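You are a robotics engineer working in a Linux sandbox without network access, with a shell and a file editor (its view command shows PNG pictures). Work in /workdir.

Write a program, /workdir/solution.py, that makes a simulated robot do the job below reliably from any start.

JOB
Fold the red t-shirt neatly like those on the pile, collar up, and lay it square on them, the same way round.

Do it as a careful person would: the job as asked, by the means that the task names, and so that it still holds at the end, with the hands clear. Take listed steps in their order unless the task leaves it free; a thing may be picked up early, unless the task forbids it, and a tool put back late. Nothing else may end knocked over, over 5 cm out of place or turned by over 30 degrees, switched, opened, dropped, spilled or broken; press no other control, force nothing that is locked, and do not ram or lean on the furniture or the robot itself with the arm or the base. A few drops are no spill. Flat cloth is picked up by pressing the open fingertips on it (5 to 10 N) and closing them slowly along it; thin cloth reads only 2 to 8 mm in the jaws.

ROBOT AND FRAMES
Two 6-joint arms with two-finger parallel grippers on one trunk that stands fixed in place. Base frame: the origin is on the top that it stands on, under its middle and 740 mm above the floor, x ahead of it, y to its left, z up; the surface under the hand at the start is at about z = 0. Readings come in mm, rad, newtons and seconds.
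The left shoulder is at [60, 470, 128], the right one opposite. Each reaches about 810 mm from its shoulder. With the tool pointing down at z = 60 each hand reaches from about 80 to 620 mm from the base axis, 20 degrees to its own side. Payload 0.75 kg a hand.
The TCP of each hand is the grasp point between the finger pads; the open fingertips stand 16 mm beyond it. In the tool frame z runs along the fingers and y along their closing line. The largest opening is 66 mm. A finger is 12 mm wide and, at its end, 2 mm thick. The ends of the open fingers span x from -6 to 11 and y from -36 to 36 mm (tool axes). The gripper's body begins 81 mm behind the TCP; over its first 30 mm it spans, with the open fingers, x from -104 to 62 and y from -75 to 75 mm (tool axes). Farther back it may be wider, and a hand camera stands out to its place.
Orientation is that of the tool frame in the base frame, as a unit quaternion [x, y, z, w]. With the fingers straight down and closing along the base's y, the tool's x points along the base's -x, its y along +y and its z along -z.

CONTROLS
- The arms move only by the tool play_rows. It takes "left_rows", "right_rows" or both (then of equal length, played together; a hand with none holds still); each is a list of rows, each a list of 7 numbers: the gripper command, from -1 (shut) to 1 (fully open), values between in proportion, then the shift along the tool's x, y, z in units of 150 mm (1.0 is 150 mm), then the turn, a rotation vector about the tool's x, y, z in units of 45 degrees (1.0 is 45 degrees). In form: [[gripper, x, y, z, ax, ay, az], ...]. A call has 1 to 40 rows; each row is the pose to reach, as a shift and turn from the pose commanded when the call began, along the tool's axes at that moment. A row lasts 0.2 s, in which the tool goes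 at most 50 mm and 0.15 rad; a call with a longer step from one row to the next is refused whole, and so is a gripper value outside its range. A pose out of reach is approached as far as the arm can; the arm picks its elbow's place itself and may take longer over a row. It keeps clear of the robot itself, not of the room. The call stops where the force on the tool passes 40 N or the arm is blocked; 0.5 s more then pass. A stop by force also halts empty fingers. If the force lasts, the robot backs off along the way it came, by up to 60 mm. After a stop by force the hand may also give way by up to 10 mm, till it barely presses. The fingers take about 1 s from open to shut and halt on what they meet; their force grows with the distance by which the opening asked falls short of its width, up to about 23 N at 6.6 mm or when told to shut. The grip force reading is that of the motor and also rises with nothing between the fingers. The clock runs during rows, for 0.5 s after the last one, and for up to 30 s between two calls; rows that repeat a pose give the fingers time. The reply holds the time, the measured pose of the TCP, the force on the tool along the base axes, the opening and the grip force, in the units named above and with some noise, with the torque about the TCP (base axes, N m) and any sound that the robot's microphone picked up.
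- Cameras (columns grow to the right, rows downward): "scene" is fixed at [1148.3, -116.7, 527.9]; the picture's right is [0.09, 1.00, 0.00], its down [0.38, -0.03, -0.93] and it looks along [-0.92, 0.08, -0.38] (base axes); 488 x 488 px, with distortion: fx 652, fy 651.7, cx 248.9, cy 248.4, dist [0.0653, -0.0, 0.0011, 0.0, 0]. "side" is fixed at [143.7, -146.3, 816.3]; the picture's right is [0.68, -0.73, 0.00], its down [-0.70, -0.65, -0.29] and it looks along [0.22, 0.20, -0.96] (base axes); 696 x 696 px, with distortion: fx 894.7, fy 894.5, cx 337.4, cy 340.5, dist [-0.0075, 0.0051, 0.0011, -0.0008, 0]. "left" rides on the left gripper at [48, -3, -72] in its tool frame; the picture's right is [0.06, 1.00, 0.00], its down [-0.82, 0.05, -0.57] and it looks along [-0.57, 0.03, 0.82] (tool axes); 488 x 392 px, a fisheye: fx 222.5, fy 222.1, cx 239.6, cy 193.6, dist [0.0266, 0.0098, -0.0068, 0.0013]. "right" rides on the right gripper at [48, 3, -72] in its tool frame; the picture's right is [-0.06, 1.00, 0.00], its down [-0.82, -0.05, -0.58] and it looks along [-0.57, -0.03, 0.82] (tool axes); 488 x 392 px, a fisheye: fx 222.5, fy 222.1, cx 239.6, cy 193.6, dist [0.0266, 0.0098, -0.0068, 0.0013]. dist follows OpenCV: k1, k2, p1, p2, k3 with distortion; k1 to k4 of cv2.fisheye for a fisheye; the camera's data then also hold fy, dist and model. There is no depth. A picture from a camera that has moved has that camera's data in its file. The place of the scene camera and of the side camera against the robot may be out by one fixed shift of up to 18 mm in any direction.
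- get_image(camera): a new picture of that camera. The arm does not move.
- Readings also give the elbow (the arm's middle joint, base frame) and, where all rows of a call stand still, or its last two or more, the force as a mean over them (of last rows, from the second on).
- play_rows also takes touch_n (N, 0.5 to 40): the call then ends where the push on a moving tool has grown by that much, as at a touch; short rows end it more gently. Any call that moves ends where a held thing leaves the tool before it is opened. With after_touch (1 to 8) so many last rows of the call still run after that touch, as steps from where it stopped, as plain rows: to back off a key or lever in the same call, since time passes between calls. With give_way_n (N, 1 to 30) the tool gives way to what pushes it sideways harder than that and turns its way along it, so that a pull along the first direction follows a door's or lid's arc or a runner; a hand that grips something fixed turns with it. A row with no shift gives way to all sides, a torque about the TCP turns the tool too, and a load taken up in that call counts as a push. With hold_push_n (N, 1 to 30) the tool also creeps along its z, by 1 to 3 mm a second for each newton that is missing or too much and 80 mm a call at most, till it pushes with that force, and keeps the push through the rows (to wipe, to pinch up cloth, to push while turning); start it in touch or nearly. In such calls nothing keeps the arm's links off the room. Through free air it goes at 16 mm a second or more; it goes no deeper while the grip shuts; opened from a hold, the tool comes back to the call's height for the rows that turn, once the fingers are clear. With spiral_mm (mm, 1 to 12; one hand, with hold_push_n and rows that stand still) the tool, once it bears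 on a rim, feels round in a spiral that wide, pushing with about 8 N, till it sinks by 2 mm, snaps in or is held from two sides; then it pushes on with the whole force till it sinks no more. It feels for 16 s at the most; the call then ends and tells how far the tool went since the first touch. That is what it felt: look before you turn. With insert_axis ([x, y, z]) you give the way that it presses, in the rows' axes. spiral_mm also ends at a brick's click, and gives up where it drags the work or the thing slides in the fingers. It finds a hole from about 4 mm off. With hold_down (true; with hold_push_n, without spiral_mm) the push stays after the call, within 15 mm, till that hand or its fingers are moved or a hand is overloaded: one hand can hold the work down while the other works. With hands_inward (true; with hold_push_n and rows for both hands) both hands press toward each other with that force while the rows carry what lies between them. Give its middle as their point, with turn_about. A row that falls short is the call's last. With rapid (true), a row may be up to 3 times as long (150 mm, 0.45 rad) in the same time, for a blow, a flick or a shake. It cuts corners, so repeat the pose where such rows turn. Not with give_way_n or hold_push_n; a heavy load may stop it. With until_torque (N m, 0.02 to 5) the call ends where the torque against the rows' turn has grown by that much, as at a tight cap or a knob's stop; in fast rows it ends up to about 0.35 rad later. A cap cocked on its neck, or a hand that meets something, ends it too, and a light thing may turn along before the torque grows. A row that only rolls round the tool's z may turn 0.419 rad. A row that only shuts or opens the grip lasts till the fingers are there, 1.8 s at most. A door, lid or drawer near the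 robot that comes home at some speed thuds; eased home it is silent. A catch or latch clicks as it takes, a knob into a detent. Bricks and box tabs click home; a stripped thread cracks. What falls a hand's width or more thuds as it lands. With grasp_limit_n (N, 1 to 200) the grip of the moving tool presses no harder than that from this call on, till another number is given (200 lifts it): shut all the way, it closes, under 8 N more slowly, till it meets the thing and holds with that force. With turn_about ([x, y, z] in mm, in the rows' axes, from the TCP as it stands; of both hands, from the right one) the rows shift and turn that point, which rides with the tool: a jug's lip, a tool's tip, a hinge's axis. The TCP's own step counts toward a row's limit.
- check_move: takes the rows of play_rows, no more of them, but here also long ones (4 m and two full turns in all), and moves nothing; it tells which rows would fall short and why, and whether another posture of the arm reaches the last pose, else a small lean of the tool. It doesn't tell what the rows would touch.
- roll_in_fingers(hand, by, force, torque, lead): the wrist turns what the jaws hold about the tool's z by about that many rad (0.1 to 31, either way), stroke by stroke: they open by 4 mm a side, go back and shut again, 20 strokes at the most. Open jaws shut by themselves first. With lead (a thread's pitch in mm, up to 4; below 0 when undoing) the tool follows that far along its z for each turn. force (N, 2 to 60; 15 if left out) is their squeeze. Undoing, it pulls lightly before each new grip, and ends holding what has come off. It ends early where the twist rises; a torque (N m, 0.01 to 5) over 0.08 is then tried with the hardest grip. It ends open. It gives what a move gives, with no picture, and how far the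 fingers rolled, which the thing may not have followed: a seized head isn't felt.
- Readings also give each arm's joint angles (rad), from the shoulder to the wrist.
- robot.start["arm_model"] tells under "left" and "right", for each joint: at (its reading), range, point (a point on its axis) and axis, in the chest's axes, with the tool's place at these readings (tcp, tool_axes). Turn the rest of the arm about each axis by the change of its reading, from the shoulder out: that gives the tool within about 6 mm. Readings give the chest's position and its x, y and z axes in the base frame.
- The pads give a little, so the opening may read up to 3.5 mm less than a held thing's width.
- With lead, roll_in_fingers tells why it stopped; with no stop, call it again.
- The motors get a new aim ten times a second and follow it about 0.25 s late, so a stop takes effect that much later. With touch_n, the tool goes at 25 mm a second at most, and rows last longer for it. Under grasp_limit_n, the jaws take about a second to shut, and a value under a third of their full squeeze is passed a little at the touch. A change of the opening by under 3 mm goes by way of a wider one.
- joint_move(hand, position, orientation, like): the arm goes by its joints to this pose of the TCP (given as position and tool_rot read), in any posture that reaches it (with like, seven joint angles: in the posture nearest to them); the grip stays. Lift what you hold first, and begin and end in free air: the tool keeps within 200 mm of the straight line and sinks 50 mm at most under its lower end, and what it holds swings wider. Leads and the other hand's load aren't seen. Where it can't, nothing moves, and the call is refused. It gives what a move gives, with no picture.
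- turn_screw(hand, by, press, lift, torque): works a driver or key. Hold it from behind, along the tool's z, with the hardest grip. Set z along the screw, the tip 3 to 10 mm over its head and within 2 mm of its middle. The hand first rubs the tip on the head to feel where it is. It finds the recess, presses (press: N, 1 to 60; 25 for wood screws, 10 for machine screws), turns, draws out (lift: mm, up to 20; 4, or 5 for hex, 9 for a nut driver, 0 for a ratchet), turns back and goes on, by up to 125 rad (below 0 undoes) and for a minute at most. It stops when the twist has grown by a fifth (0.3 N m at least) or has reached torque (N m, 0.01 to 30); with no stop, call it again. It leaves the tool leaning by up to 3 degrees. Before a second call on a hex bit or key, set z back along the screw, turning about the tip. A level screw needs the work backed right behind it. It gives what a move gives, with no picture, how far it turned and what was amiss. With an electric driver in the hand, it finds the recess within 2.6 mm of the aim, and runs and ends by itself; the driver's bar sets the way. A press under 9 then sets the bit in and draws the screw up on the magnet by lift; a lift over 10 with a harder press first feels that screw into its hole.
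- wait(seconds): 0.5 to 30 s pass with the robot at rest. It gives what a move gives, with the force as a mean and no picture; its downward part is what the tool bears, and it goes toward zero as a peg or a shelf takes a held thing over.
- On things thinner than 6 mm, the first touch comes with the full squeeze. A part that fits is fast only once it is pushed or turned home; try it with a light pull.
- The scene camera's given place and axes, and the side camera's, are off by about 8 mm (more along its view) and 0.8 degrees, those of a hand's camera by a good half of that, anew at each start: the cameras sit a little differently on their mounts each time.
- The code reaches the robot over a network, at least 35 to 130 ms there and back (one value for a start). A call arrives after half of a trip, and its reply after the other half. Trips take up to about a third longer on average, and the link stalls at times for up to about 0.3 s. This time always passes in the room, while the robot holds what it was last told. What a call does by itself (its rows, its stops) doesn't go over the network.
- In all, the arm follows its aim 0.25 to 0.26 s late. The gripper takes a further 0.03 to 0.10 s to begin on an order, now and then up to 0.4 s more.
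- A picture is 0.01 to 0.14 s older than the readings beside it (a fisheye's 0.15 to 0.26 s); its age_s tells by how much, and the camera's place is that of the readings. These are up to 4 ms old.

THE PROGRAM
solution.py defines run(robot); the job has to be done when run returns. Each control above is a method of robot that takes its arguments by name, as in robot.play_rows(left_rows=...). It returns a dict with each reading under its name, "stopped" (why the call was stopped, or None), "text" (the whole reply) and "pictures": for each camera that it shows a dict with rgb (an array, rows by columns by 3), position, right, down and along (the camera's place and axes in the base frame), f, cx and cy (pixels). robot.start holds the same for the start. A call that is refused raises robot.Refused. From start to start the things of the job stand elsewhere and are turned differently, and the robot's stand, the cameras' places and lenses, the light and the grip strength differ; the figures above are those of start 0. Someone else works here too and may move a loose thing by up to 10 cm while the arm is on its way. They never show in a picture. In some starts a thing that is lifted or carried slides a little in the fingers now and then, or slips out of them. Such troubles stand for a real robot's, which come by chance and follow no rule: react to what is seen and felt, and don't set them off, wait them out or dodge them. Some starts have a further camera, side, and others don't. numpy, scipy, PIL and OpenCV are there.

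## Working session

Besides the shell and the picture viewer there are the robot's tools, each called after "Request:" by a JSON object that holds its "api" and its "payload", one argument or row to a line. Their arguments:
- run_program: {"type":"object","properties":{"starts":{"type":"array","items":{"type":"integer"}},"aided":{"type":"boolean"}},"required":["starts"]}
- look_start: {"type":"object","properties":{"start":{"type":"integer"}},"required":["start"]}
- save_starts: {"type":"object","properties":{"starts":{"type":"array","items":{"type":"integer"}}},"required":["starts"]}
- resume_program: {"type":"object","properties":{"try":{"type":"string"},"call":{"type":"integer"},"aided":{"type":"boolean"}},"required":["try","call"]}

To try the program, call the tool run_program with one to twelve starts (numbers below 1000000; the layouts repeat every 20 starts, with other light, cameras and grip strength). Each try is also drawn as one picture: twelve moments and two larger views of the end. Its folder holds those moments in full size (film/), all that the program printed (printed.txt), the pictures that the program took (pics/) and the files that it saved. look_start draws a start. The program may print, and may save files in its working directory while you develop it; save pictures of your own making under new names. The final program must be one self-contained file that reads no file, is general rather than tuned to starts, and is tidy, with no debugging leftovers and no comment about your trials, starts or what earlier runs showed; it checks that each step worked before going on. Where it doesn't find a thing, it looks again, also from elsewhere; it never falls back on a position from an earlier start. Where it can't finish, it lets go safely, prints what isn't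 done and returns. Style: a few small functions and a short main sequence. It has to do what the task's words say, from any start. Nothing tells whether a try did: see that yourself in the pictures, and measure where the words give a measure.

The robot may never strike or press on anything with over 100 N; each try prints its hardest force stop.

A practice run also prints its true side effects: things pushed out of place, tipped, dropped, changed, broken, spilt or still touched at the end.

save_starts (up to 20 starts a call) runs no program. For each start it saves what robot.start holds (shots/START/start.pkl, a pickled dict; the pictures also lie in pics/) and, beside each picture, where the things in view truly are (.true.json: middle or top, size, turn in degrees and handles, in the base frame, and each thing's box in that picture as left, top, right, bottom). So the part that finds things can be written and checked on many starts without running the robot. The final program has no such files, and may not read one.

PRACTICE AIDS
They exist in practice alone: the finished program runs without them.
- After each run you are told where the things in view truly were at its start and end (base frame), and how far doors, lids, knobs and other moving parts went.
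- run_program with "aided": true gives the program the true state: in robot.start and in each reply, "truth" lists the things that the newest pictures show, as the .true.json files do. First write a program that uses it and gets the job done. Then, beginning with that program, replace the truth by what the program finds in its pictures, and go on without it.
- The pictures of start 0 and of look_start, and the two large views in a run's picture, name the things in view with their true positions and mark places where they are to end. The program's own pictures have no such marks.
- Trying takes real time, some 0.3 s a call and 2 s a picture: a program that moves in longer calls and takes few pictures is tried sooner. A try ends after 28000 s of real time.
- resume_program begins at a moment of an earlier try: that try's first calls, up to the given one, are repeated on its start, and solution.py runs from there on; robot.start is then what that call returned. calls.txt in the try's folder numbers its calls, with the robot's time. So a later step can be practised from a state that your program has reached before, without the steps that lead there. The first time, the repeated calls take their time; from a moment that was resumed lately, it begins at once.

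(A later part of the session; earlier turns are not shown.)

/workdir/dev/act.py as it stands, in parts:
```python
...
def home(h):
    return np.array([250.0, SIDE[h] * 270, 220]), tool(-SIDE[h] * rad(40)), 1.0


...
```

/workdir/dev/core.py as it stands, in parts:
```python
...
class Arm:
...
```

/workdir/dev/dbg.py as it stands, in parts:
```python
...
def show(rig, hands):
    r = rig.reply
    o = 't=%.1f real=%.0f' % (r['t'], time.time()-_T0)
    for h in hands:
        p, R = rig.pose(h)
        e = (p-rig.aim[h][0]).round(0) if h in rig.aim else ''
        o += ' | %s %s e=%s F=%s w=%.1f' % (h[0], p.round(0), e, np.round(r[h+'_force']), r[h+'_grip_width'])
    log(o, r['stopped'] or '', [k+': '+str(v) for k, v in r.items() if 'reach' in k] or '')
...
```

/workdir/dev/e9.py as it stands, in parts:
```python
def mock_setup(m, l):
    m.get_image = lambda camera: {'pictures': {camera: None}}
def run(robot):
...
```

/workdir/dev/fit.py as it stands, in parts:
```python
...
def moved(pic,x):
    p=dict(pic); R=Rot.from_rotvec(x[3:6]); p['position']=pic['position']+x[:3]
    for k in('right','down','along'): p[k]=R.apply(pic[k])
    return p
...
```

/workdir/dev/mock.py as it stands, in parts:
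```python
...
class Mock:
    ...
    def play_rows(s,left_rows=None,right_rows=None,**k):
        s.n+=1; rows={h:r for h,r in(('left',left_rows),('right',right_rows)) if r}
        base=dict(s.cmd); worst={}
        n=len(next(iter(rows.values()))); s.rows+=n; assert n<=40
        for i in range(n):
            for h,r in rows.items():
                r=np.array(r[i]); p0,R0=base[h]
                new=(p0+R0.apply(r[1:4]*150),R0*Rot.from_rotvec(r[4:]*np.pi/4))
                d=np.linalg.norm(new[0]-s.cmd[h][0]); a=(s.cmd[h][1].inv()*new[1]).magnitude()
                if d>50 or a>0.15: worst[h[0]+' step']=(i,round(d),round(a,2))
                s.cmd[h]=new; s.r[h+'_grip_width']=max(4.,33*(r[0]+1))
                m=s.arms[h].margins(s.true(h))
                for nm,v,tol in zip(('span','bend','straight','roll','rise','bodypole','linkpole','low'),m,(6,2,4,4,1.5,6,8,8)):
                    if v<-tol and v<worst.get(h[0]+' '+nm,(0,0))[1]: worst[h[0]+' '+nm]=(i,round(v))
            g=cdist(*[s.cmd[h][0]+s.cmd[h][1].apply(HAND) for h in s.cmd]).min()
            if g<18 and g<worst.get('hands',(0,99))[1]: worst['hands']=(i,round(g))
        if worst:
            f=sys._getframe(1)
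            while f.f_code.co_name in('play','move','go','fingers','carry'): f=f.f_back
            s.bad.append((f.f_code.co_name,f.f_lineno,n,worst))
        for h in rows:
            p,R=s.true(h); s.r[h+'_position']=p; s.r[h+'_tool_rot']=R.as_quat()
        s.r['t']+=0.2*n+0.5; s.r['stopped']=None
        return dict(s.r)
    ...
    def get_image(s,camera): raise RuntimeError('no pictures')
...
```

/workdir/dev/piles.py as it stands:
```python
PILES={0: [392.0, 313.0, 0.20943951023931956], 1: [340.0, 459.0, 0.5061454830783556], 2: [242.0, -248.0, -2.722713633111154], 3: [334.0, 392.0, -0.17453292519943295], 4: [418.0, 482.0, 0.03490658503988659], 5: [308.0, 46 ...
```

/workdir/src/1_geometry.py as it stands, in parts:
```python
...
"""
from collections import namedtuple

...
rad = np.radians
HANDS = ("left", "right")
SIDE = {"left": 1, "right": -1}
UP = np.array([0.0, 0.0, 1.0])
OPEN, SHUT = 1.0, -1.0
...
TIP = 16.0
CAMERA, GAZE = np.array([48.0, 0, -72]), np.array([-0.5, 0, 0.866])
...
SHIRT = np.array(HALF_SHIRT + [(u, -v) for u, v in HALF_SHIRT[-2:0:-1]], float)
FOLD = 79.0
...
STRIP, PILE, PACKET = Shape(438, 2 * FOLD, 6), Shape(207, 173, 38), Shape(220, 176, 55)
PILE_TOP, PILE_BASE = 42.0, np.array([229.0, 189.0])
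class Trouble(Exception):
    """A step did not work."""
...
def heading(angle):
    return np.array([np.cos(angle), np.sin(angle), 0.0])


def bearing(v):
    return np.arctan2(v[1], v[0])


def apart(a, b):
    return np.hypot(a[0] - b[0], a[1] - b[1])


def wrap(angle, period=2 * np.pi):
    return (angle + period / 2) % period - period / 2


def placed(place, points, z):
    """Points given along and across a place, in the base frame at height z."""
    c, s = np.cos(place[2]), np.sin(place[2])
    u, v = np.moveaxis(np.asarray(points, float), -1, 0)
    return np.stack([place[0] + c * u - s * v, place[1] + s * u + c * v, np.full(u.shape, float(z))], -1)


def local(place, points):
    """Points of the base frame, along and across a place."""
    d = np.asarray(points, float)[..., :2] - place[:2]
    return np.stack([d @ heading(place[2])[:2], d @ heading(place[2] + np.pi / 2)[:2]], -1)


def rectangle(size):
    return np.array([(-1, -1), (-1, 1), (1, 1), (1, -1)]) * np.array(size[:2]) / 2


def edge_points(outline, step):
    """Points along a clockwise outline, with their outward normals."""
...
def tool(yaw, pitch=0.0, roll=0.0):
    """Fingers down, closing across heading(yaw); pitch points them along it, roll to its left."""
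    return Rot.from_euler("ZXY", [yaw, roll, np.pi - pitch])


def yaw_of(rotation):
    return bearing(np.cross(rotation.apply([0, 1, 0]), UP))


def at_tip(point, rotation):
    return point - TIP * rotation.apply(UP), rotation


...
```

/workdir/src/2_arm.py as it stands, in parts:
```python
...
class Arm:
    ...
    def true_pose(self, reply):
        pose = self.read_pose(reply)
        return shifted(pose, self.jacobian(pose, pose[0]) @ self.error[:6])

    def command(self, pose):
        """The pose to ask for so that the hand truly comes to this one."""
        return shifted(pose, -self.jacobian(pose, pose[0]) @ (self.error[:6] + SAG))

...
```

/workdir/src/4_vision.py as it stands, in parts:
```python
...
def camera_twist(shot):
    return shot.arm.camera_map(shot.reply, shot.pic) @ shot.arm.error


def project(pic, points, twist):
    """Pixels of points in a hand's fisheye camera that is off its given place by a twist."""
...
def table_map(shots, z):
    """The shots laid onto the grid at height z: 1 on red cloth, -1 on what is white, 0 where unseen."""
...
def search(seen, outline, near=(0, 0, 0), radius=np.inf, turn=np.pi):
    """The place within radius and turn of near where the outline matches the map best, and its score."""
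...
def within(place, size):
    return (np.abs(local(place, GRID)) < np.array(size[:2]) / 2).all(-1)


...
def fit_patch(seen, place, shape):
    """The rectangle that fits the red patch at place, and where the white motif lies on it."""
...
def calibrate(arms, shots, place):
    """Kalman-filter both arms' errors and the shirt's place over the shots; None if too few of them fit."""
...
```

```bash
cd /workdir && sed -i 's/^from collections import namedtuple/import re\nfrom collections import namedtuple/' src/1_geometry.py && cat > src/3_rig.py <<'EOF'
class Rig:
    """Both arms, moved in true poses. A goal is (position, rotation, grip)."""

    def __init__(self, robot):
        self.robot, self.reply = robot, robot.start
        self.arms = {h: Arm(h, robot.start) for h in HANDS}
        self.aim = {}
        self.picked = {}

    def pose(self, h):
        return self.arms[h].true_pose(self.reply)

    def tip(self, h):
        position, rotation = self.pose(h)
        return position + TIP * rotation.apply(UP)

    def width(self, h):
        return self.reply[h + "_grip_width"]

    def shots(self, hands):
        return [Shot(self.arms[h], self.reply, self.robot.get_image(camera=h)["pictures"][h]) for h in hands]

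    def play(self, rows, **options):
        self.reply = self.robot.play_rows(**{h + "_rows": np.array(r).tolist() for h, r in rows.items()}, **options)
        if self.reply["stopped"]:
            self.aim = {}
            raise Trouble(self.reply["stopped"])

    def fingers(self, hands, grip, rows=1, **options):
        for h in hands:
            self.arms[h].grip = grip
        self.play({h: [[grip, 0, 0, 0, 0, 0, 0]] * rows for h in hands}, **options)

    def row(self, h, base, goal):
        (p0, r0), (p1, r1) = self.arms[h].command(base[:2]), self.arms[h].command(goal[:2])
        return np.r_[goal[2], r0.inv().apply(p1 - p0) / 150, (r0.inv() * r1).as_rotvec() / (np.pi / 4)]

    def move(self, legs, step, hold=0, resume=False):
        """Go through legs (each hand -> goal), from the last goal if resume is set, else from where the hands are."""
        base = {h: (*(self.aim[h] if resume and h in self.aim else self.pose(h)), self.arms[h].grip) for h in legs[0]}
        path = subdivide([base] + legs, step) + legs[-1:] * hold
        self.play({h: [self.row(h, base[h], goals[h]) for goals in path[:40]] for h in base})
        short = re.search(r"out of reach.*?row (\d+)", self.reply["text"])
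        done = int(short.group(1)) if short else min(40, len(path))
        for h, (position, rotation, grip) in path[done - 1].items():
            self.aim[h], self.arms[h].grip = (position, rotation), grip
            if short and np.linalg.norm(self.pose(h)[0] - position) > 50:
                self.aim = {}
                raise Trouble(f"the {h} hand cannot reach its place")
        if short:
            self.aim = {}
        if path[done:]:
            self.move(path[done:], step, resume=True)

    def carry(self, legs, grip, step, **options):
        """As move, for legs of hand -> (fingertip, rotation); the hands lean where they must."""
        self.move([{h: (*self.arms[h].reach(*leg[h]), grip) for h in leg} for leg in legs], step, **options)

    def travel(self, goals, height=150.0):
        """Take empty hands up, across and down to their goals."""
        ways = [self.overpass(h, goal, height) for h, goal in goals.items()]
        self.move([dict(zip(goals, leg)) for leg in zip(*ways)], 45, hold=1)

    def overpass(self, h, goal, height):
        """The hand turns the way its wrist allows, and bows out to its own side while it does."""
        arm, (p0, r0), (p1, r1, grip) = self.arms[h], self.pose(h), goal
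        a, b = (np.r_[p[:2], max(p[2], height)] for p in (p0, p1))
        out0, out1 = bearing(a - arm.shoulder), bearing(b - arm.shoulder)
        turn = wrap(yaw_of(r1) - out1) + out1 - wrap(yaw_of(r0) - out0) - out0
        lean = (r1 * (Rot.from_rotvec(turn * UP) * r0).inv()).as_rotvec()
        way = [(*arm.reach(a + TIP * r0.apply(UP), r0), arm.grip)]
        for f in np.linspace(0.2, 1, 5):
            rotation = Rot.from_rotvec((f - 1) * turn * UP) * Rot.from_rotvec((f - 1) * lean) * r1
            bow = np.array([0, SIDE[h] * 200 * f * (1 - f) * min(abs(turn), 1.5), 0])
            way.append((*arm.reach(a + f * (b - a) + bow + TIP * rotation.apply(UP), rotation), grip))
        return way + [goal]


def subdivide(legs, step):
    """The goals after the first of legs, filled in so that no hand goes more than step at a time."""
    path = []
    for a, b in zip(legs, legs[1:]):
        turns = {h: (a[h][1].inv() * b[h][1]).as_rotvec() for h in a}
        n = 1 + int(0.999 * max(max(np.linalg.norm(b[h][0] - a[h][0]) / step, np.linalg.norm(turns[h]) / 0.13) for h in a))
        path += [{h: (a[h][0] + f * (b[h][0] - a[h][0]), a[h][1] * Rot.from_rotvec(f * turns[h]),
                      a[h][2] + f * (b[h][2] - a[h][2])) for h in a} for f in np.arange(1, n + 1) / n]
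    return path


def between(corners, n):
    """n evenly spaced points on each leg from corner to corner."""
    return [p + (q - p) * (i + 1) / n for p, q in zip(corners, corners[1:]) for i in range(n)]


def mirrored_goal(h, x, y, z, yaw, pitch=0, roll=0):
    """A goal given for the left hand, in mm and degrees, as either hand takes it."""
    return np.array([x, SIDE[h] * y, z], float), tool(*rad([SIDE[h] * yaw, pitch, SIDE[h] * roll])), OPEN


def rest(h):
    return mirrored_goal(h, 250, 270, 240, -40)


EOF
cat > src/5_steps.py <<'EOF'
# ---------------------------------------------------------------- looking

LOOKOUTS = [(300, 130, 250, 0, -15, -15), (200, 150, 200, 0, 0, 0), (280, 190, 340, -80, 20, 0),
            (400, 190, 190, -90, 0, 0), (270, 420, 310, 0, -15, 0)]
MORE_LOOKOUTS = [(300, 560, 330, 30, -20, 0), (380, 300, 320, -30, -20, 0), (220, 200, 320, -20, -25, 0)]


def look_round(rig, lookouts):
    shots = []
    for lookout in lookouts:
        rig.move([{h: mirrored_goal(h, *lookout) for h in HANDS}], 45, hold=1)
        shots += rig.shots(HANDS)
    return shots


def find_things(rig):
    """The place of the open shirt and roughly that of the pile; calibrates the arms on the way."""
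    shots = []
    for lookouts in (LOOKOUTS, MORE_LOOKOUTS):
        shots += look_round(rig, lookouts)
        shirt, score = search(table_map(shots, 3), SHIRT)
        shirt = calibrate(rig.arms, shots, shirt) if score > 0.45 else None
        if shirt is not None:
            covered = within(shirt, (470, 360)) | within(np.r_[placed(shirt, (-115, 0), 0)[:2], shirt[2]], (230, 540))
            pile, score = search(table_map(shots, 25) * ~covered, rectangle(PILE), turn=np.pi / 2)
            if score > 0.45:
                return shirt, pile
    raise Trouble("I see no red shirt lying open" if shirt is None else "I see no pile")


def look_down(rig, place, z, distance):
    """A shot of place from above, with its long axis running between the fingers."""
    target, options = np.r_[place[:2], z], []
    for h, arm in rig.arms.items():
        for yaw in (place[2], place[2] + np.pi):
            for pitch in range(-30, 21, 5):
                rotation = tool(yaw, rad(pitch))
                pose = target - rotation.apply(CAMERA + distance * GAZE), rotation
                cost = ((pitch + 30) / 25) ** 2 + wrap(yaw - bearing(target - arm.shoulder)) ** 2 / 4
                options.append((cost + arm.strain(pose) + apart(target, arm.shoulder) / 300, h, pose))
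    _, h, pose = min(options, key=lambda o: o[0])
    rig.travel({k: (*pose, OPEN) if k == h else rest(k) for k in HANDS})
    return rig.shots([h])


def measure(rig, name, shape, place, turn=rad(40)):
    """The patch of this shape near place, seen from straight above it."""
    for distance in (380, 380, 430) if shape is not STRIP else (430, 430, 470):
        seen = table_map(look_down(rig, place, shape.z, distance), shape.z)
        found, score = search(seen, rectangle(shape), place, 140, turn)
        if score > 0.5:
            patch = fit_patch(seen, found, shape)
            if apart(patch.place, place) < 45 and abs(wrap(patch.place[2] - place[2], np.pi)) < rad(25):
                return patch
            place = patch.place
    raise Trouble(f"I cannot make out the {name}")


def measure_pile(rig, place):
    """The pile's place; its motif lies toward the end away from the collar."""
    patch = measure(rig, "pile", PILE, place, np.pi / 2)
    if abs(patch.motif[0]) < 12:
        raise Trouble("I cannot tell which way round the pile lies")
    return np.r_[patch.place[:2], wrap(patch.place[2] + np.pi * (patch.motif[0] < 0))]


def confirm(rig, hands, outline, z, place):
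    """Check from the hovering hands that the thing they came for has not been moved."""
    seen = table_map(rig.shots(hands), z)
    if search(seen, outline, place, 130, rad(30))[1] > search(seen, outline, place, 18, rad(5))[1] + 0.045:
        raise Trouble("what the hand came for has been moved")


# ---------------------------------------------------------------- cloth

def hover(rig, grips, opening):
    rig.travel({h: (*at_tip(point + 60 * UP, rotation), opening) for h, (point, rotation) in grips.items()}, 110)


def pinch(rig, grips, opening, least):
    """Press the open fingertips on the cloth and shut them; both jaws must then read at least that much."""
    rig.move([{h: (*at_tip(point + 3 * UP, rotation), opening) for h, (point, rotation) in grips.items()}], 15)
    rig.fingers(grips, opening, 4, hold_push_n=7)
    rig.fingers(grips, SHUT, hold_push_n=7)
    rig.picked = {h: (rig.tip(h), rig.pose(h)[1]) for h in grips}
    check_hold(rig, least)


def check_hold(rig, least=1.0):
    if min(rig.width(h) for h in HANDS) < least:
        raise Trouble("a hand has too little of the cloth in its jaws")


def release(rig, grip):
    rig.fingers(HANDS, grip)
    rig.picked = {}


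def best_grip(arm, point, yaw):
    """(cost, extra yaw, pitch) of the plainest grip at point that the arm can take and lift."""
    options = []
    for extra in (-20, -10, 0, 10, 20):
        for pitch in range(-30, 41, 5):
            position, rotation = at_tip(point, tool(yaw + rad(extra), rad(pitch)))
            strain = max(arm.strain((position + rise * UP, rotation)) for rise in (0, 60))
            options.append(((pitch / 20) ** 2 + (extra / 15) ** 2 + strain, rad(extra), rad(pitch)))
    return min(options)


def plan_side_fold(rig, shirt, pile):
    """Which side to pinch, the hands for its collar and hem ends, their grips, and the place for the strip."""
    options = []
    for side in (1, -1):
        points = placed(shirt, [(-177, side * FOLD), (191, side * FOLD)], 2)
        for hands in (HANDS, HANDS[::-1]):
            costs, extras, pitches = np.transpose([best_grip(rig.arms[h], p, wrap(shirt[2], np.pi))
                                                   for h, p in zip(hands, points)])
            angle = SIDE[hands[1]] * (np.pi / 2 - np.sign(np.cos(pile[2])) * rad(62))
            crowds_pile = np.sin(2 * angle) * pile[1] > 0
            strip = np.array([310, -60 * np.sign(pile[1]), angle])
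            options.append((costs.sum() + 5 * crowds_pile, side, hands, points, extras, pitches, strip))
    return min(options, key=lambda o: o[0])[1:]


def fold_sides(rig, shirt, pile):
    """Lift the shirt by one side fold and lay it so that both sides end under the front; returns the strip's place."""
    side, hands, points, extras, pitches, strip = plan_side_fold(rig, shirt, pile)
    yaw = wrap(shirt[2], np.pi)
    grips = {h: (p, tool(yaw + extra, pitch)) for h, p, extra, pitch in zip(hands, points, extras, pitches)}
    hover(rig, grips, 0.6)
    confirm(rig, HANDS, SHIRT, 3, shirt)
    pinch(rig, grips, 0.6, 1.0)

    a, b = (rig.tip(h) for h in hands)
    turn, inward = wrap(strip[2] - bearing(b - a)), np.sign(np.cos(yaw - shirt[2])) * rad(10)

    def hands_at(middle, f=1.0):
        along = apart(a, b) / 2 * heading(bearing(b - a) + f * turn)
        return {h: (middle + end * along, tool(yaw + f * turn + (1 - f) * extra, (1 - f) * pitch - f * end * inward * -1))
                for h, end, extra, pitch in zip(hands, (-1, 1), extras, pitches)}

    zigzag = [(78, 273 + FOLD), (-30 - FOLD, 2 * FOLD - 9), (3, FOLD - 2), (FOLD - 21, 22), (FOLD - 9, 90)]
    corners = [placed(strip, (0, side * across), z) for across, z in zigzag]
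    start = (a + b) / 2 + 25 * UP
    lift = [hands_at(start + f * (corners[0] - start) + (25 * np.sin(np.pi * f) ** 0.5 + 10 * (1 - f), 0, 0), f)
            for f in np.linspace(0, 0.999, 9)]
    rig.carry(lift, SHUT, 25, hold=3)
    check_hold(rig)
    rig.carry([hands_at(p) for p in between(corners[:4], 3)], SHUT, 20, resume=True)
    release(rig, -0.4)
    rig.carry([hands_at(p) for p in between(corners[3:], 3)[1:]], -0.4, 25, resume=True)
    return strip


def spot(place, along, z):
    """[x, y, z, heading] of a point on a place's long axis."""
    return np.r_[placed(place, (along, 0), z), place[2]]


def astride(middle, reach):
    """Both hands this far to either side of a spot, leaning toward each other."""
    place, pitch = middle[[0, 1, 3]], rad(22 + 0.65 * max(0, 70 - reach))
    sides = {h: SIDE[h] * np.sign(np.cos(place[2])) for h in HANDS}
    return {h: (placed(place, (0, s * reach), middle[2]), tool(place[2] - s * np.pi / 2, pitch)) for h, s in sides.items()}


def landing(pile):
    """The spots by which the doubled strip is set on the pile's collar end, laid along it and left."""
    return [spot(pile, along, PILE_TOP + z) for along, z in ((-132, 262), (-114, 225), (90, 26), (100, 110))]


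def fold_onto_pile(rig, strip, pile):
    """Lift the strip by its middle, so that it hangs double, and lay it on the pile."""
    grips = astride(spot(strip.place, -4, 5), max(57, strip.size[1] / 2 - 20))
    hover(rig, grips, 0.5)
    confirm(rig, HANDS, rectangle(strip.size), STRIP.z, strip.place)
    pinch(rig, grips, 0.5, 3.1)

    a, b = (rig.tip(h) for h in HANDS)
    reach, corners = apart(a, b) / 2, landing(pile)
    start = np.r_[(a + b) / 2, pile[2] + wrap(strip.place[2] - pile[2])]
    lift = [start, np.r_[start[:2], 240, start[3]], corners[0]]
    rig.carry([astride(p, reach) for p in between(lift, 5)], SHUT, 25, hold=3)
    check_hold(rig)
    rig.carry([astride(p, reach) for p in between(corners[:3], 5)], SHUT, 20, resume=True)
    release(rig, -0.3)
    rig.carry([astride(p, reach) for p in between(corners[2:], 5)[2:]], -0.3, 25, resume=True)


# ---------------------------------------------------------------- sliding the pile

def course(place, goal):
    """The smooth way along which a push on one side takes the pile toward goal.

    Returns the places on it, headed along the push, their curvatures, and how far the pushed side is from the middle.
    """
    length = apart(place, goal)
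    turn = np.clip(wrap(goal[2] - place[2]), -length / 200, length / 200)
    slant = wrap(bearing(goal - place) - place[2] - turn / 2)
    quarter = round(slant / (np.pi / 2))
    bend = np.clip(6 * (slant - quarter * np.pi / 2), -length / 300, length / 300)
    f = np.linspace(0, 1, 9)
    angles = place[2] + quarter * np.pi / 2 + turn * f + bend * f * (1 - f)
    points = np.cumsum([(0, 0)] + [heading(a)[:2] for a in (angles[1:] + angles[:-1]) / 2], 0)
    points *= (goal - place)[:2] @ points[-1] / (points[-1] @ points[-1])
    return np.c_[place[:2] + points, angles], (turn + bend * (1 - 2 * f)) / length, PILE_BASE[quarter % 2] / 2


def push_legs(place, goal):
    """The hand that pushes the pile to goal by the side of its lowest shirt, and its way from hover to hover."""
    h = "left" if place[1] + goal[1] > 0 else "right"
    places, curvatures, depth = course(place, goal)
    backward = np.cos(places[4, 2] + SIDE[h] * np.pi / 4) < 0

    def leg(i, gap, z):
        tip = placed(places[i], (-depth - gap, np.clip(-5500 * curvatures[i], -25, 25)), z)
        return {h: (tip, tool(places[i, 2] + np.pi, rad(-24)) if backward else tool(places[i, 2], rad(18)))}

    return h, [leg(0, 32, 130), leg(0, 32, 15)] + [leg(i, 0, 15) for i in range(9)] + [leg(8, 25, 22), leg(8, 35, 120)]


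def slide(rig, shape, place, goal):
    h, legs = push_legs(place, goal)
    rig.travel({h: (*rig.arms[h].reach(*legs[0][h]), OPEN)})
    confirm(rig, [h], rectangle(shape), shape.z, place)
    rig.carry(legs[1:2], OPEN, 20)
    rig.carry(legs[2:-2], OPEN, 14, resume=True)
    rig.carry(legs[-2:], OPEN, 25, resume=True)


def awkwardness(rig, legs, lean=15):
    """How much the hands would have to strain, and to lean beyond what is asked, on these legs."""
    cost = 0
    for leg in legs:
        for h, (tip, rotation) in leg.items():
            pose = rig.arms[h].reach(tip, rotation)
            cost += rig.arms[h].strain(pose) + ((pose[1] * rotation.inv()).magnitude() / rad(lean)) ** 2
    return cost


def staging_place(rig, pile, strip):
    """Where, one push away at most and clear of the strip, both hands lay the shirt on the pile most easily."""
    inward, rim_points = -np.sign(pile[1] * np.cos(pile[2])) * np.pi / 2, edge_points(rectangle(PILE_BASE), 30)[0]
    options = [(0, pile)]
    for length in range(40, 441, 20):
        for turn in rad(np.arange(-60, 61, 10)):
            goal = pile + length * heading(pile[2] + inward + turn / 2) + (0, 0, turn)
            gap = (np.abs(local(strip.place, placed(goal, rim_points, 0))) - strip.size / 2).max(1).min()
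            if abs(turn) < length / 220 and gap > 32 and 0 < goal[1] * np.sign(pile[1]) < 300:
                options.append((2 + length / 300 + (turn / rad(40)) ** 2, goal))

    def cost(option):
        hang, _, end, _ = (astride(p, 58) for p in landing(option[1]))
        return option[0] + awkwardness(rig, [hang], 30) + awkwardness(rig, [end])

    return min(options, key=cost)[1]


EOF
cat > src/6_job.py <<'EOF'
# ---------------------------------------------------------------- the job

def let_go(rig):
    """Lay back whatever the hands hold where they took it, open them and draw them back."""
    if rig.picked:
        picked, rig.picked = rig.picked, {}
        above = {h: (np.r_[tip[:2], max(rig.tip(h)[2], 20)], rotation) for h, (tip, rotation) in picked.items()}
        rig.carry([above, {h: (np.r_[tip[:2], 20], rotation) for h, (tip, rotation) in picked.items()}], SHUT, 20)
        release(rig, 0.0)
    rig.travel({h: rest(h) for h in HANDS})


class Job:
    """The steps of the job. Each one looks afresh at what it works on, so that it can be tried again."""

    def __init__(self, rig):
        self.rig = rig
        self.pile = self.pile_home = self.strip = None
        self.on_pile = False

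    def make_strip(self):
        shirt, pile = find_things(self.rig)
        self.pile = measure_pile(self.rig, pile)
        self.strip = Patch(fold_sides(self.rig, shirt, self.pile), None, None)

    def check_strip(self):
        self.strip = measure(self.rig, "shirt with its sides folded in", STRIP, self.strip.place)
        if self.strip.motif[0] > -30 or self.strip.size[0] < 370 or self.strip.size[1] > 230:
            raise Trouble("the sides did not fold in under the front")

    def fetch_pile(self):
        for _ in range(3):
            self.pile = measure_pile(self.rig, self.pile)
            goal = staging_place(self.rig, self.pile, self.strip)
            if goal is self.pile:
                return
            start, self.pile = self.pile, goal
            slide(self.rig, PILE, start, goal)
            if self.pile_home is None:
                self.pile_home = start
        raise Trouble("the pile is not within reach of both hands")

    def stack(self):
        self.check_strip()
        fold_onto_pile(self.rig, self.strip, self.pile)
        self.on_pile = True

    def return_pile(self):
        for pushes in range(4):
            self.pile = measure(self.rig, "pile", PACKET, self.pile).place
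            if apart(self.pile, self.pile_home) < 20 + 8 * pushes:
                return
            start, self.pile = self.pile, self.pile_home
            slide(self.rig, PACKET, start, self.pile_home)
        raise Trouble("the pile is not back in its place")


def run(robot):
    rig = Rig(robot)
    job = Job(rig)
    for step in (job.make_strip, job.check_strip, job.fetch_pile, job.stack):
        step()
    if job.pile_home is not None:
        job.return_pile()
    let_go(rig)
EOF
echo
```

```text
(no output)
```

```bash
cd /workdir && python3 - <<'EOF'
import re
p='src/5_steps.py'; s=open(p).read()
a=s.index('def measure_pile'); b=s.index('def confirm')
s=s[:a]+s[b:]
s=s.replace('''        if score > 0.5:
            patch''','''        if score > 0.4:
            patch''')
s=s.replace('''    if search(seen, outline, place, 130, rad(30))[1] > search(seen, outline, place, 18, rad(5))[1] + 0.045:
''','''    there, around = (search(seen, outline, place, radius, rad(turn))[1] for radius, turn in ((18, 5), (130, 30)))
    if around > there + (0.045 if rig.strict else 0.15):
''')
s=s.replace('pinch(rig, grips, 0.5, 3.1)','pinch(rig, grips, 0.5, 3.1 if rig.strict else 1.0)')
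s=s.replace('(1 - f) * pitch - f * end * inward * -1))','(1 - f) * pitch + f * end * inward))')
s=s.replace('def push_legs(place, goal):','def push_legs(place, goal, height):')
s=s.replace('''    return h, [leg(0, 32, 130), leg(0, 32, 15)] + [leg(i, 0, 15) for i in range(9)] + [leg(8, 25, 22), leg(8, 35, 120)]
''','''    push = [leg(i, 0, height) for i in range(9)]
    return h, [leg(0, 32, 130), leg(0, 32, height), *push, leg(8, 25, height + 7), leg(8, 35, 120)]
''')
a=s.index('def slide('); b=s.index('def awkwardness')
s=s[:a]+'''class Pile:
    """The pile as last seen, and its home: where it stood before it was first pushed."""

    def __init__(self):
        self.place = self.home = None
        self.shape, self.push_height = PILE, 15.0

    def find(self, rig, near):
        """The motif lies toward the end away from the collar."""
        patch = measure(rig, "pile", PILE, near, np.pi / 2)
        if abs(patch.motif[0]) < 12:
            raise Trouble("I cannot tell which way round the pile lies")
        self.place = patch.place + (0, 0, np.pi * (patch.motif[0] < 0))

    def look(self, rig):
        patch = measure(rig, "pile", self.shape, self.place)
        self.place = patch.place
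        return patch

    def slide(self, rig, goal):
        h, legs = push_legs(self.place, goal, self.push_height)
        rig.travel({k: (*rig.arms[h].reach(*legs[0][h]), OPEN) if k == h else rest(k) for k in HANDS})
        confirm(rig, [h], rectangle(self.shape), self.shape.z, self.place)
        rig.carry(legs[1:2], OPEN, 20)
        if self.home is None:
            self.home = self.place
        try:
            rig.carry(legs[2:-2], OPEN, 14, resume=True)
        except Trouble:
            self.push_height += 6
            raise
        finally:
            share = np.argmin([apart(rig.tip(h), leg[h][0]) for leg in legs[2:-2]]) / 8
            self.place = self.place + share * (goal - self.place)
        rig.carry(legs[-2:], OPEN, 25, resume=True)


'''+s[b:]
open(p,'w').write(s)
p='src/3_rig.py'; s=open(p).read()
s=s.replace('''        self.aim = {}
        self.picked = {}
''','''        self.aim = {}  # the last pose asked of each hand, while it is known
        self.picked = {}  # where each hand took the cloth that it holds
        self.strict = True  # doubtful signs count as failure while a step can still be tried again
''')
s=s.replace('''        self.reply = self.robot.play_rows(**{h + "_rows": np.array(r).tolist() for h, r in rows.items()}, **options)
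''','''        try:
            self.reply = self.robot.play_rows(**{h + "_rows": np.array(r).tolist() for h, r in rows.items()}, **options)
        except self.robot.Refused as refusal:
            raise Trouble(f"a move was refused: {refusal}") from refusal
''')
open(p,'w').write(s)
EOF
sed -i 's/^from collections import namedtuple/from collections import namedtuple\nfrom contextlib import suppress/' src/1_geometry.py
cat > src/6_job.py <<'EOF'
# ---------------------------------------------------------------- the job

def let_go(rig):
    """Lay whatever the hands hold down where they took it, open them and draw them back."""
    if rig.picked:
        with suppress(Trouble):
            rig.carry([{h: (np.r_[tip[:2], max(20, share * rig.tip(h)[2])], rotation)
                        for h, (tip, rotation) in rig.picked.items()} for share in (1, 0)], SHUT, 20)
        with suppress(Trouble):
            release(rig, 0.0)
    with suppress(Trouble):
        rig.travel({h: rest(h) for h in HANDS})


def attempt(step, rig, *args):
    """Do a step. Each looks afresh at its work, so after letting go it can be tried again."""
    for tries_left in (2, 1, 0):
        rig.strict = tries_left > 0
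        try:
            return step(rig, *args)
        except Trouble as trouble:
            let_go(rig)
            if not tries_left:
                raise
            print(f"Trying again: {trouble}.")


def make_strip(rig, pile):
    shirt, near = find_things(rig)
    pile.find(rig, near)
    return fold_sides(rig, shirt, pile.place)


def check_strip(rig, place):
    strip = measure(rig, "half-folded shirt", STRIP, place)
    if strip.motif[0] > -30 or strip.size[0] < 370 or strip.size[1] > 230:
        raise Trouble("the sides do not lie folded under the front")
    return strip


def fetch_pile(rig, pile, strip):
    for _ in range(3):
        pile.look(rig)
        goal = staging_place(rig, pile.place, strip)
        if goal is pile.place:
            return
        pile.slide(rig, goal)
    raise Trouble("the pile is not within reach of both hands")


def stack(rig, pile, strip):
    fold_onto_pile(rig, check_strip(rig, strip.place), pile.place)
    pile.shape = PACKET


def check_stack(rig, pile):
    under, packet = pile.place, pile.look(rig)
    askew = apart(packet.place, under) > 30 or abs(packet.place[2] - under[2]) > rad(15)
    if askew or packet.motif[0] < 12 or any(packet.size > PILE_BASE + 45):
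        raise Trouble("it does not lie square and collar up")


def return_pile(rig, pile):
    for allowed in (20, 22, 30, 40):
        pile.look(rig)
        if apart(pile.place, pile.home) < allowed and abs(pile.place[2] - pile.home[2]) < rad(20):
            return
        pile.slide(rig, pile.home)
    raise Trouble("it keeps ending beside it")


def run(robot):
    rig, pile = Rig(robot), Pile()
    try:
        strip = attempt(check_strip, rig, attempt(make_strip, rig, pile))
        attempt(fetch_pile, rig, pile, strip)
        attempt(stack, rig, pile, strip)
        attempt(check_stack, rig, pile)
    except Trouble as trouble:
        print(f"Not done: the shirt is not folded neatly onto the pile; {trouble}.")
    try:
        if pile.home is not None:
            attempt(return_pile, rig, pile)
    except Trouble as trouble:
        print(f"Not done: the pile is not back in its place; {trouble}.")
    let_go(rig)
EOF
cat > dev/hooks.py <<'EOF'


# ---- DEV HOOKS
import time, pickle
np.set_printoptions(suppress=True, linewidth=200)
_T0 = time.time(); _N = [0]
def log(*a):
    with open('log.txt', 'a') as f: print(*a, file=f)
_play = Rig.play
def _p(self, rows, **k):
    try: _play(self, rows, **k)
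    finally:
        r = self.reply; o = 't=%.1f real=%.0f' % (r['t'], time.time()-_T0)
        for h in rows: o += ' | %s %s F=%s w=%.1f' % (h[0], self.tip(h).round(0), np.round(r[h+'_force']), r[h+'_grip_width'])
        log(o, r['stopped'] or '', [k+': '+str(v) for k, v in r.items() if 'reach' in k] or '')
Rig.play = _p
_search = search
def search(seen, outline, near=(0, 0, 0), radius=np.inf, turn=np.pi):
    p, s = _search(seen, outline, near, radius, turn); log('SEARCH', len(outline), radius, p[:2], round(np.degrees(p[2])), round(s, 3)); return p, s
_look = look_down; _last = []
def look_down(*a):
    _last[:] = _look(*a); return list(_last)
_measure = measure
def measure(rig, name, shape, place, *a):
    P = _measure(rig, name, shape, place, *a); _N[0] += 1
    tag = {STRIP: 'strip', PILE: 'pile', PACKET: 'packet'}[shape]
    log('MEAS', tag, P.place[:2].round(1), np.degrees(P.place[2]).round(1), P.size.round(1), P.motif.round())
    g = np.stack(np.meshgrid(np.arange(-260, 260.), np.arange(-170, 170.), indexing='ij'), -1)
    q = project(_last[0].pic, placed(P.place, g, shape.z), camera_twist(_last[0])).astype(np.float32)
    im = cv2.remap(_last[0].pic['rgb'][:, :, ::-1].copy(), q, None, cv2.INTER_CUBIC)
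    cv2.rectangle(im, (int(170-P.size[1]/2), int(260-P.size[0]/2)), (int(170+P.size[1]/2), int(260+P.size[0]/2)), (255, 0, 0))
    cv2.imwrite('m_%s.png' % tag, im); cv2.imwrite('m_%s%d.png' % (tag, _N[0]), im)
    return P
_stage = staging_place
def staging_place(rig, pile, strip):
    g = _stage(rig, pile, strip); log('STAGE', pile[:2].round(), round(np.degrees(pile[2])), '->', g[:2].round(), round(np.degrees(g[2]))); return g
_cal = calibrate
def calibrate(*a):
    p = _cal(*a); log('CAL', p); return p
EOF
cat > dev/mock2.py <<'EOF'
"""Kinematic dry run of src/*.py: python3 dev/mock2.py [layouts]"""
import sys, pickle, json, glob, types, numpy as np
sys.path.insert(0,'/workdir/dev')
from mock import Mock
exec(open('/workdir/dev/piles.py').read())
def load():
    S=types.ModuleType('sol'); exec(compile(''.join(open(f).read() for f in sorted(glob.glob('/workdir/src/*.py'))),'sol','exec'),S.__dict__); return S
def one(l, jitter=0):
    S=load(); m=Mock(S,l); m.r['text']=''; notes=[]; rng=np.random.default_rng(l+100*jitter)
    t=[t for t in m.start['truth'] if t['name']=='red t-shirt'][0]
    c=np.array(t['own_corners'])[:,:2]; n=np.array(t['neck'])[:2]; u=(c[0]+c[1])/2-n; a=np.arctan2(u[1],u[0])
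    J=lambda:rng.normal(size=3)*[8,8,.03]*(jitter>0)
    shirt=np.r_[n+217*S.heading(a)[:2],a]+J(); pile=np.array(PILES[l])+J()
    S.Rig.shots=lambda self,h:[]; S.confirm=lambda *a:None
    def find(rig): S.look_round(rig,S.LOOKOUTS+(S.MORE_LOOKOUTS if l==0 else [])); return shirt,pile
    S.find_things=find
    def measure(rig,name,shape,place,turn=0):
        S.look_down(rig,place,shape.z,430 if shape is S.STRIP else 380)
        return S.Patch(place+J()*.7,np.array(shape[:2],float),np.array([-80 if shape is S.STRIP else 34,0]))
    S.measure=measure
    st=S.staging_place
    def stage(rig,p,s):
        g=st(rig,p,s); notes.append('stay' if g is p else 'stage %s %d'%(g[:2].round(),np.degrees(g[2]))); return g
    S.staging_place=stage
    pl=S.plan_side_fold
    def plan(*a):
        o=pl(*a); notes.append('side %d %s %s %s'%(o[0],o[1][0],np.degrees(o[3]).round(),np.degrees(o[4]).round())); return o
    S.plan_side_fold=plan
    S.print=lambda *a:notes.append(' '.join(map(str,a)))
    S.run(m)
    return l,m.n,m.rows,m.bad,notes
if __name__=='__main__':
    from multiprocessing import Pool
    import os; os.chdir('/tmp'); j=int(os.environ.get('J',0))
    for l,n,rows,bad,notes in Pool(2).starmap(one,[(int(a),j) for a in sys.argv[1:] or range(20)]):
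        print('layout',l,'calls',n,'rows',rows,*notes)
        for b in bad: print('    ',*b)
EOF
sed -i "s/in('play','move','go','fingers','carry')/in('play','move','go','fingers','carry','travel')/" dev/mock.py
time python3 dev/mock2.py
```

```text
layout 0 calls 41 rows 448 side -1 left [-20.   0.] [20.  0.] stage [384. 153.] -17 stay
     look_round 465 6 {'l bend': (5, -5), 'r bend': (4, -6)}
     look_round 465 10 {'l bend': (8, -12), 'r bend': (8, -12)}
     look_round 465 6 {'l bend': (0, -10), 'r bend': (0, -10)}
     look_down 496 9 {'l bend': (0, -2), 'r bend': (0, -2)}
layout 1 calls 38 rows 449 side -1 left [0. 0.] [0. 5.] stage [387. 163.] -10 stay
layout 2 calls 27 rows 286 side 1 left [0. 0.] [  0. -15.] stay
layout 3 calls 38 rows 427 side -1 left [0. 0.] [0. 5.] stage [303. 215.] -10 stay
layout 4 calls 38 rows 453 side -1 left [ 0. 10.] [ 0. 20.] stage [373. 165.] -18 stay
layout 5 calls 38 rows 460 side -1 left [0. 0.] [ 0. 15.] stage [255. 247.] 0 stay
     look_down 496 18 {'l bend': (17, -2)}
layout 6 calls 38 rows 460 side -1 left [0. 0.] [ 0. 10.] stage [242. 239.] -9 stay
layout 7 calls 38 rows 433 side -1 left [ 0. 10.] [ 0. 25.] stage [300. 217.] -17 stay
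layout 8 calls 38 rows 414 side 1 left [0. 0.] [-20.  25.] stage [267. 235.] -6 stay
layout 9 calls 38 rows 427 side -1 left [10.  0.] [-10.   0.] stage [297. 220.] -10 stay
layout 10 calls 38 rows 450 side -1 left [0. 0.] [ 0. 20.] stage [348. 192.] -13 stay
layout 11 calls 38 rows 428 side -1 left [0. 0.] [ 0. 15.] stage [296. 227.] -11 stay
layout 12 calls 38 rows 448 side -1 left [10.  0.] [-20.  15.] stage [369. 163.] -16 stay
layout 13 calls 38 rows 449 side -1 left [0. 0.] [ 0. 20.] stage [316. 204.] -8 stay
layout 14 calls 38 rows 448 side -1 left [0. 0.] [ 0. 15.] stage [402. 154.] -14 stay
layout 15 calls 38 rows 451 side -1 left [0. 0.] [ 0. 20.] stage [393. 170.] -14 stay
layout 16 calls 38 rows 451 side -1 left [ 0. 10.] [ 0. 25.] stage [362. 175.] -12 stay
layout 17 calls 38 rows 476 side -1 left [ 0. 10.] [ 0. 35.] stage [357. 194.] -12 stay
layout 18 calls 38 rows 448 side -1 left [0. 0.] [ 0. 15.] stage [320. 197.] -12 stay
layout 19 calls 38 rows 428 side 1 left [10.  0.] [-10.  15.] stage [299. 205.] -14 stay
real	0m53.924s
user	1m29.255s
sys	0m0.425s
```

```bash
cd /workdir && sed -i 's/^MORE_LOOKOUTS = .*/MORE_LOOKOUTS = [(300, 560, 300, 30, -12, 0), (380, 300, 300, -30, -15, 0), (220, 200, 280, -20, -12, 0)]/' src/5_steps.py && python3 dev/mock2.py 0 && cat src/*.py dev/hooks.py > solution.py && python3 -c "import ast;ast.parse(open('solution.py').read())" && wc -l solution.py
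```

```text
layout 0 calls 41 rows 447 side -1 left [-20.   0.] [20.  0.] stage [384. 153.] -17 stay
859 solution.py
```

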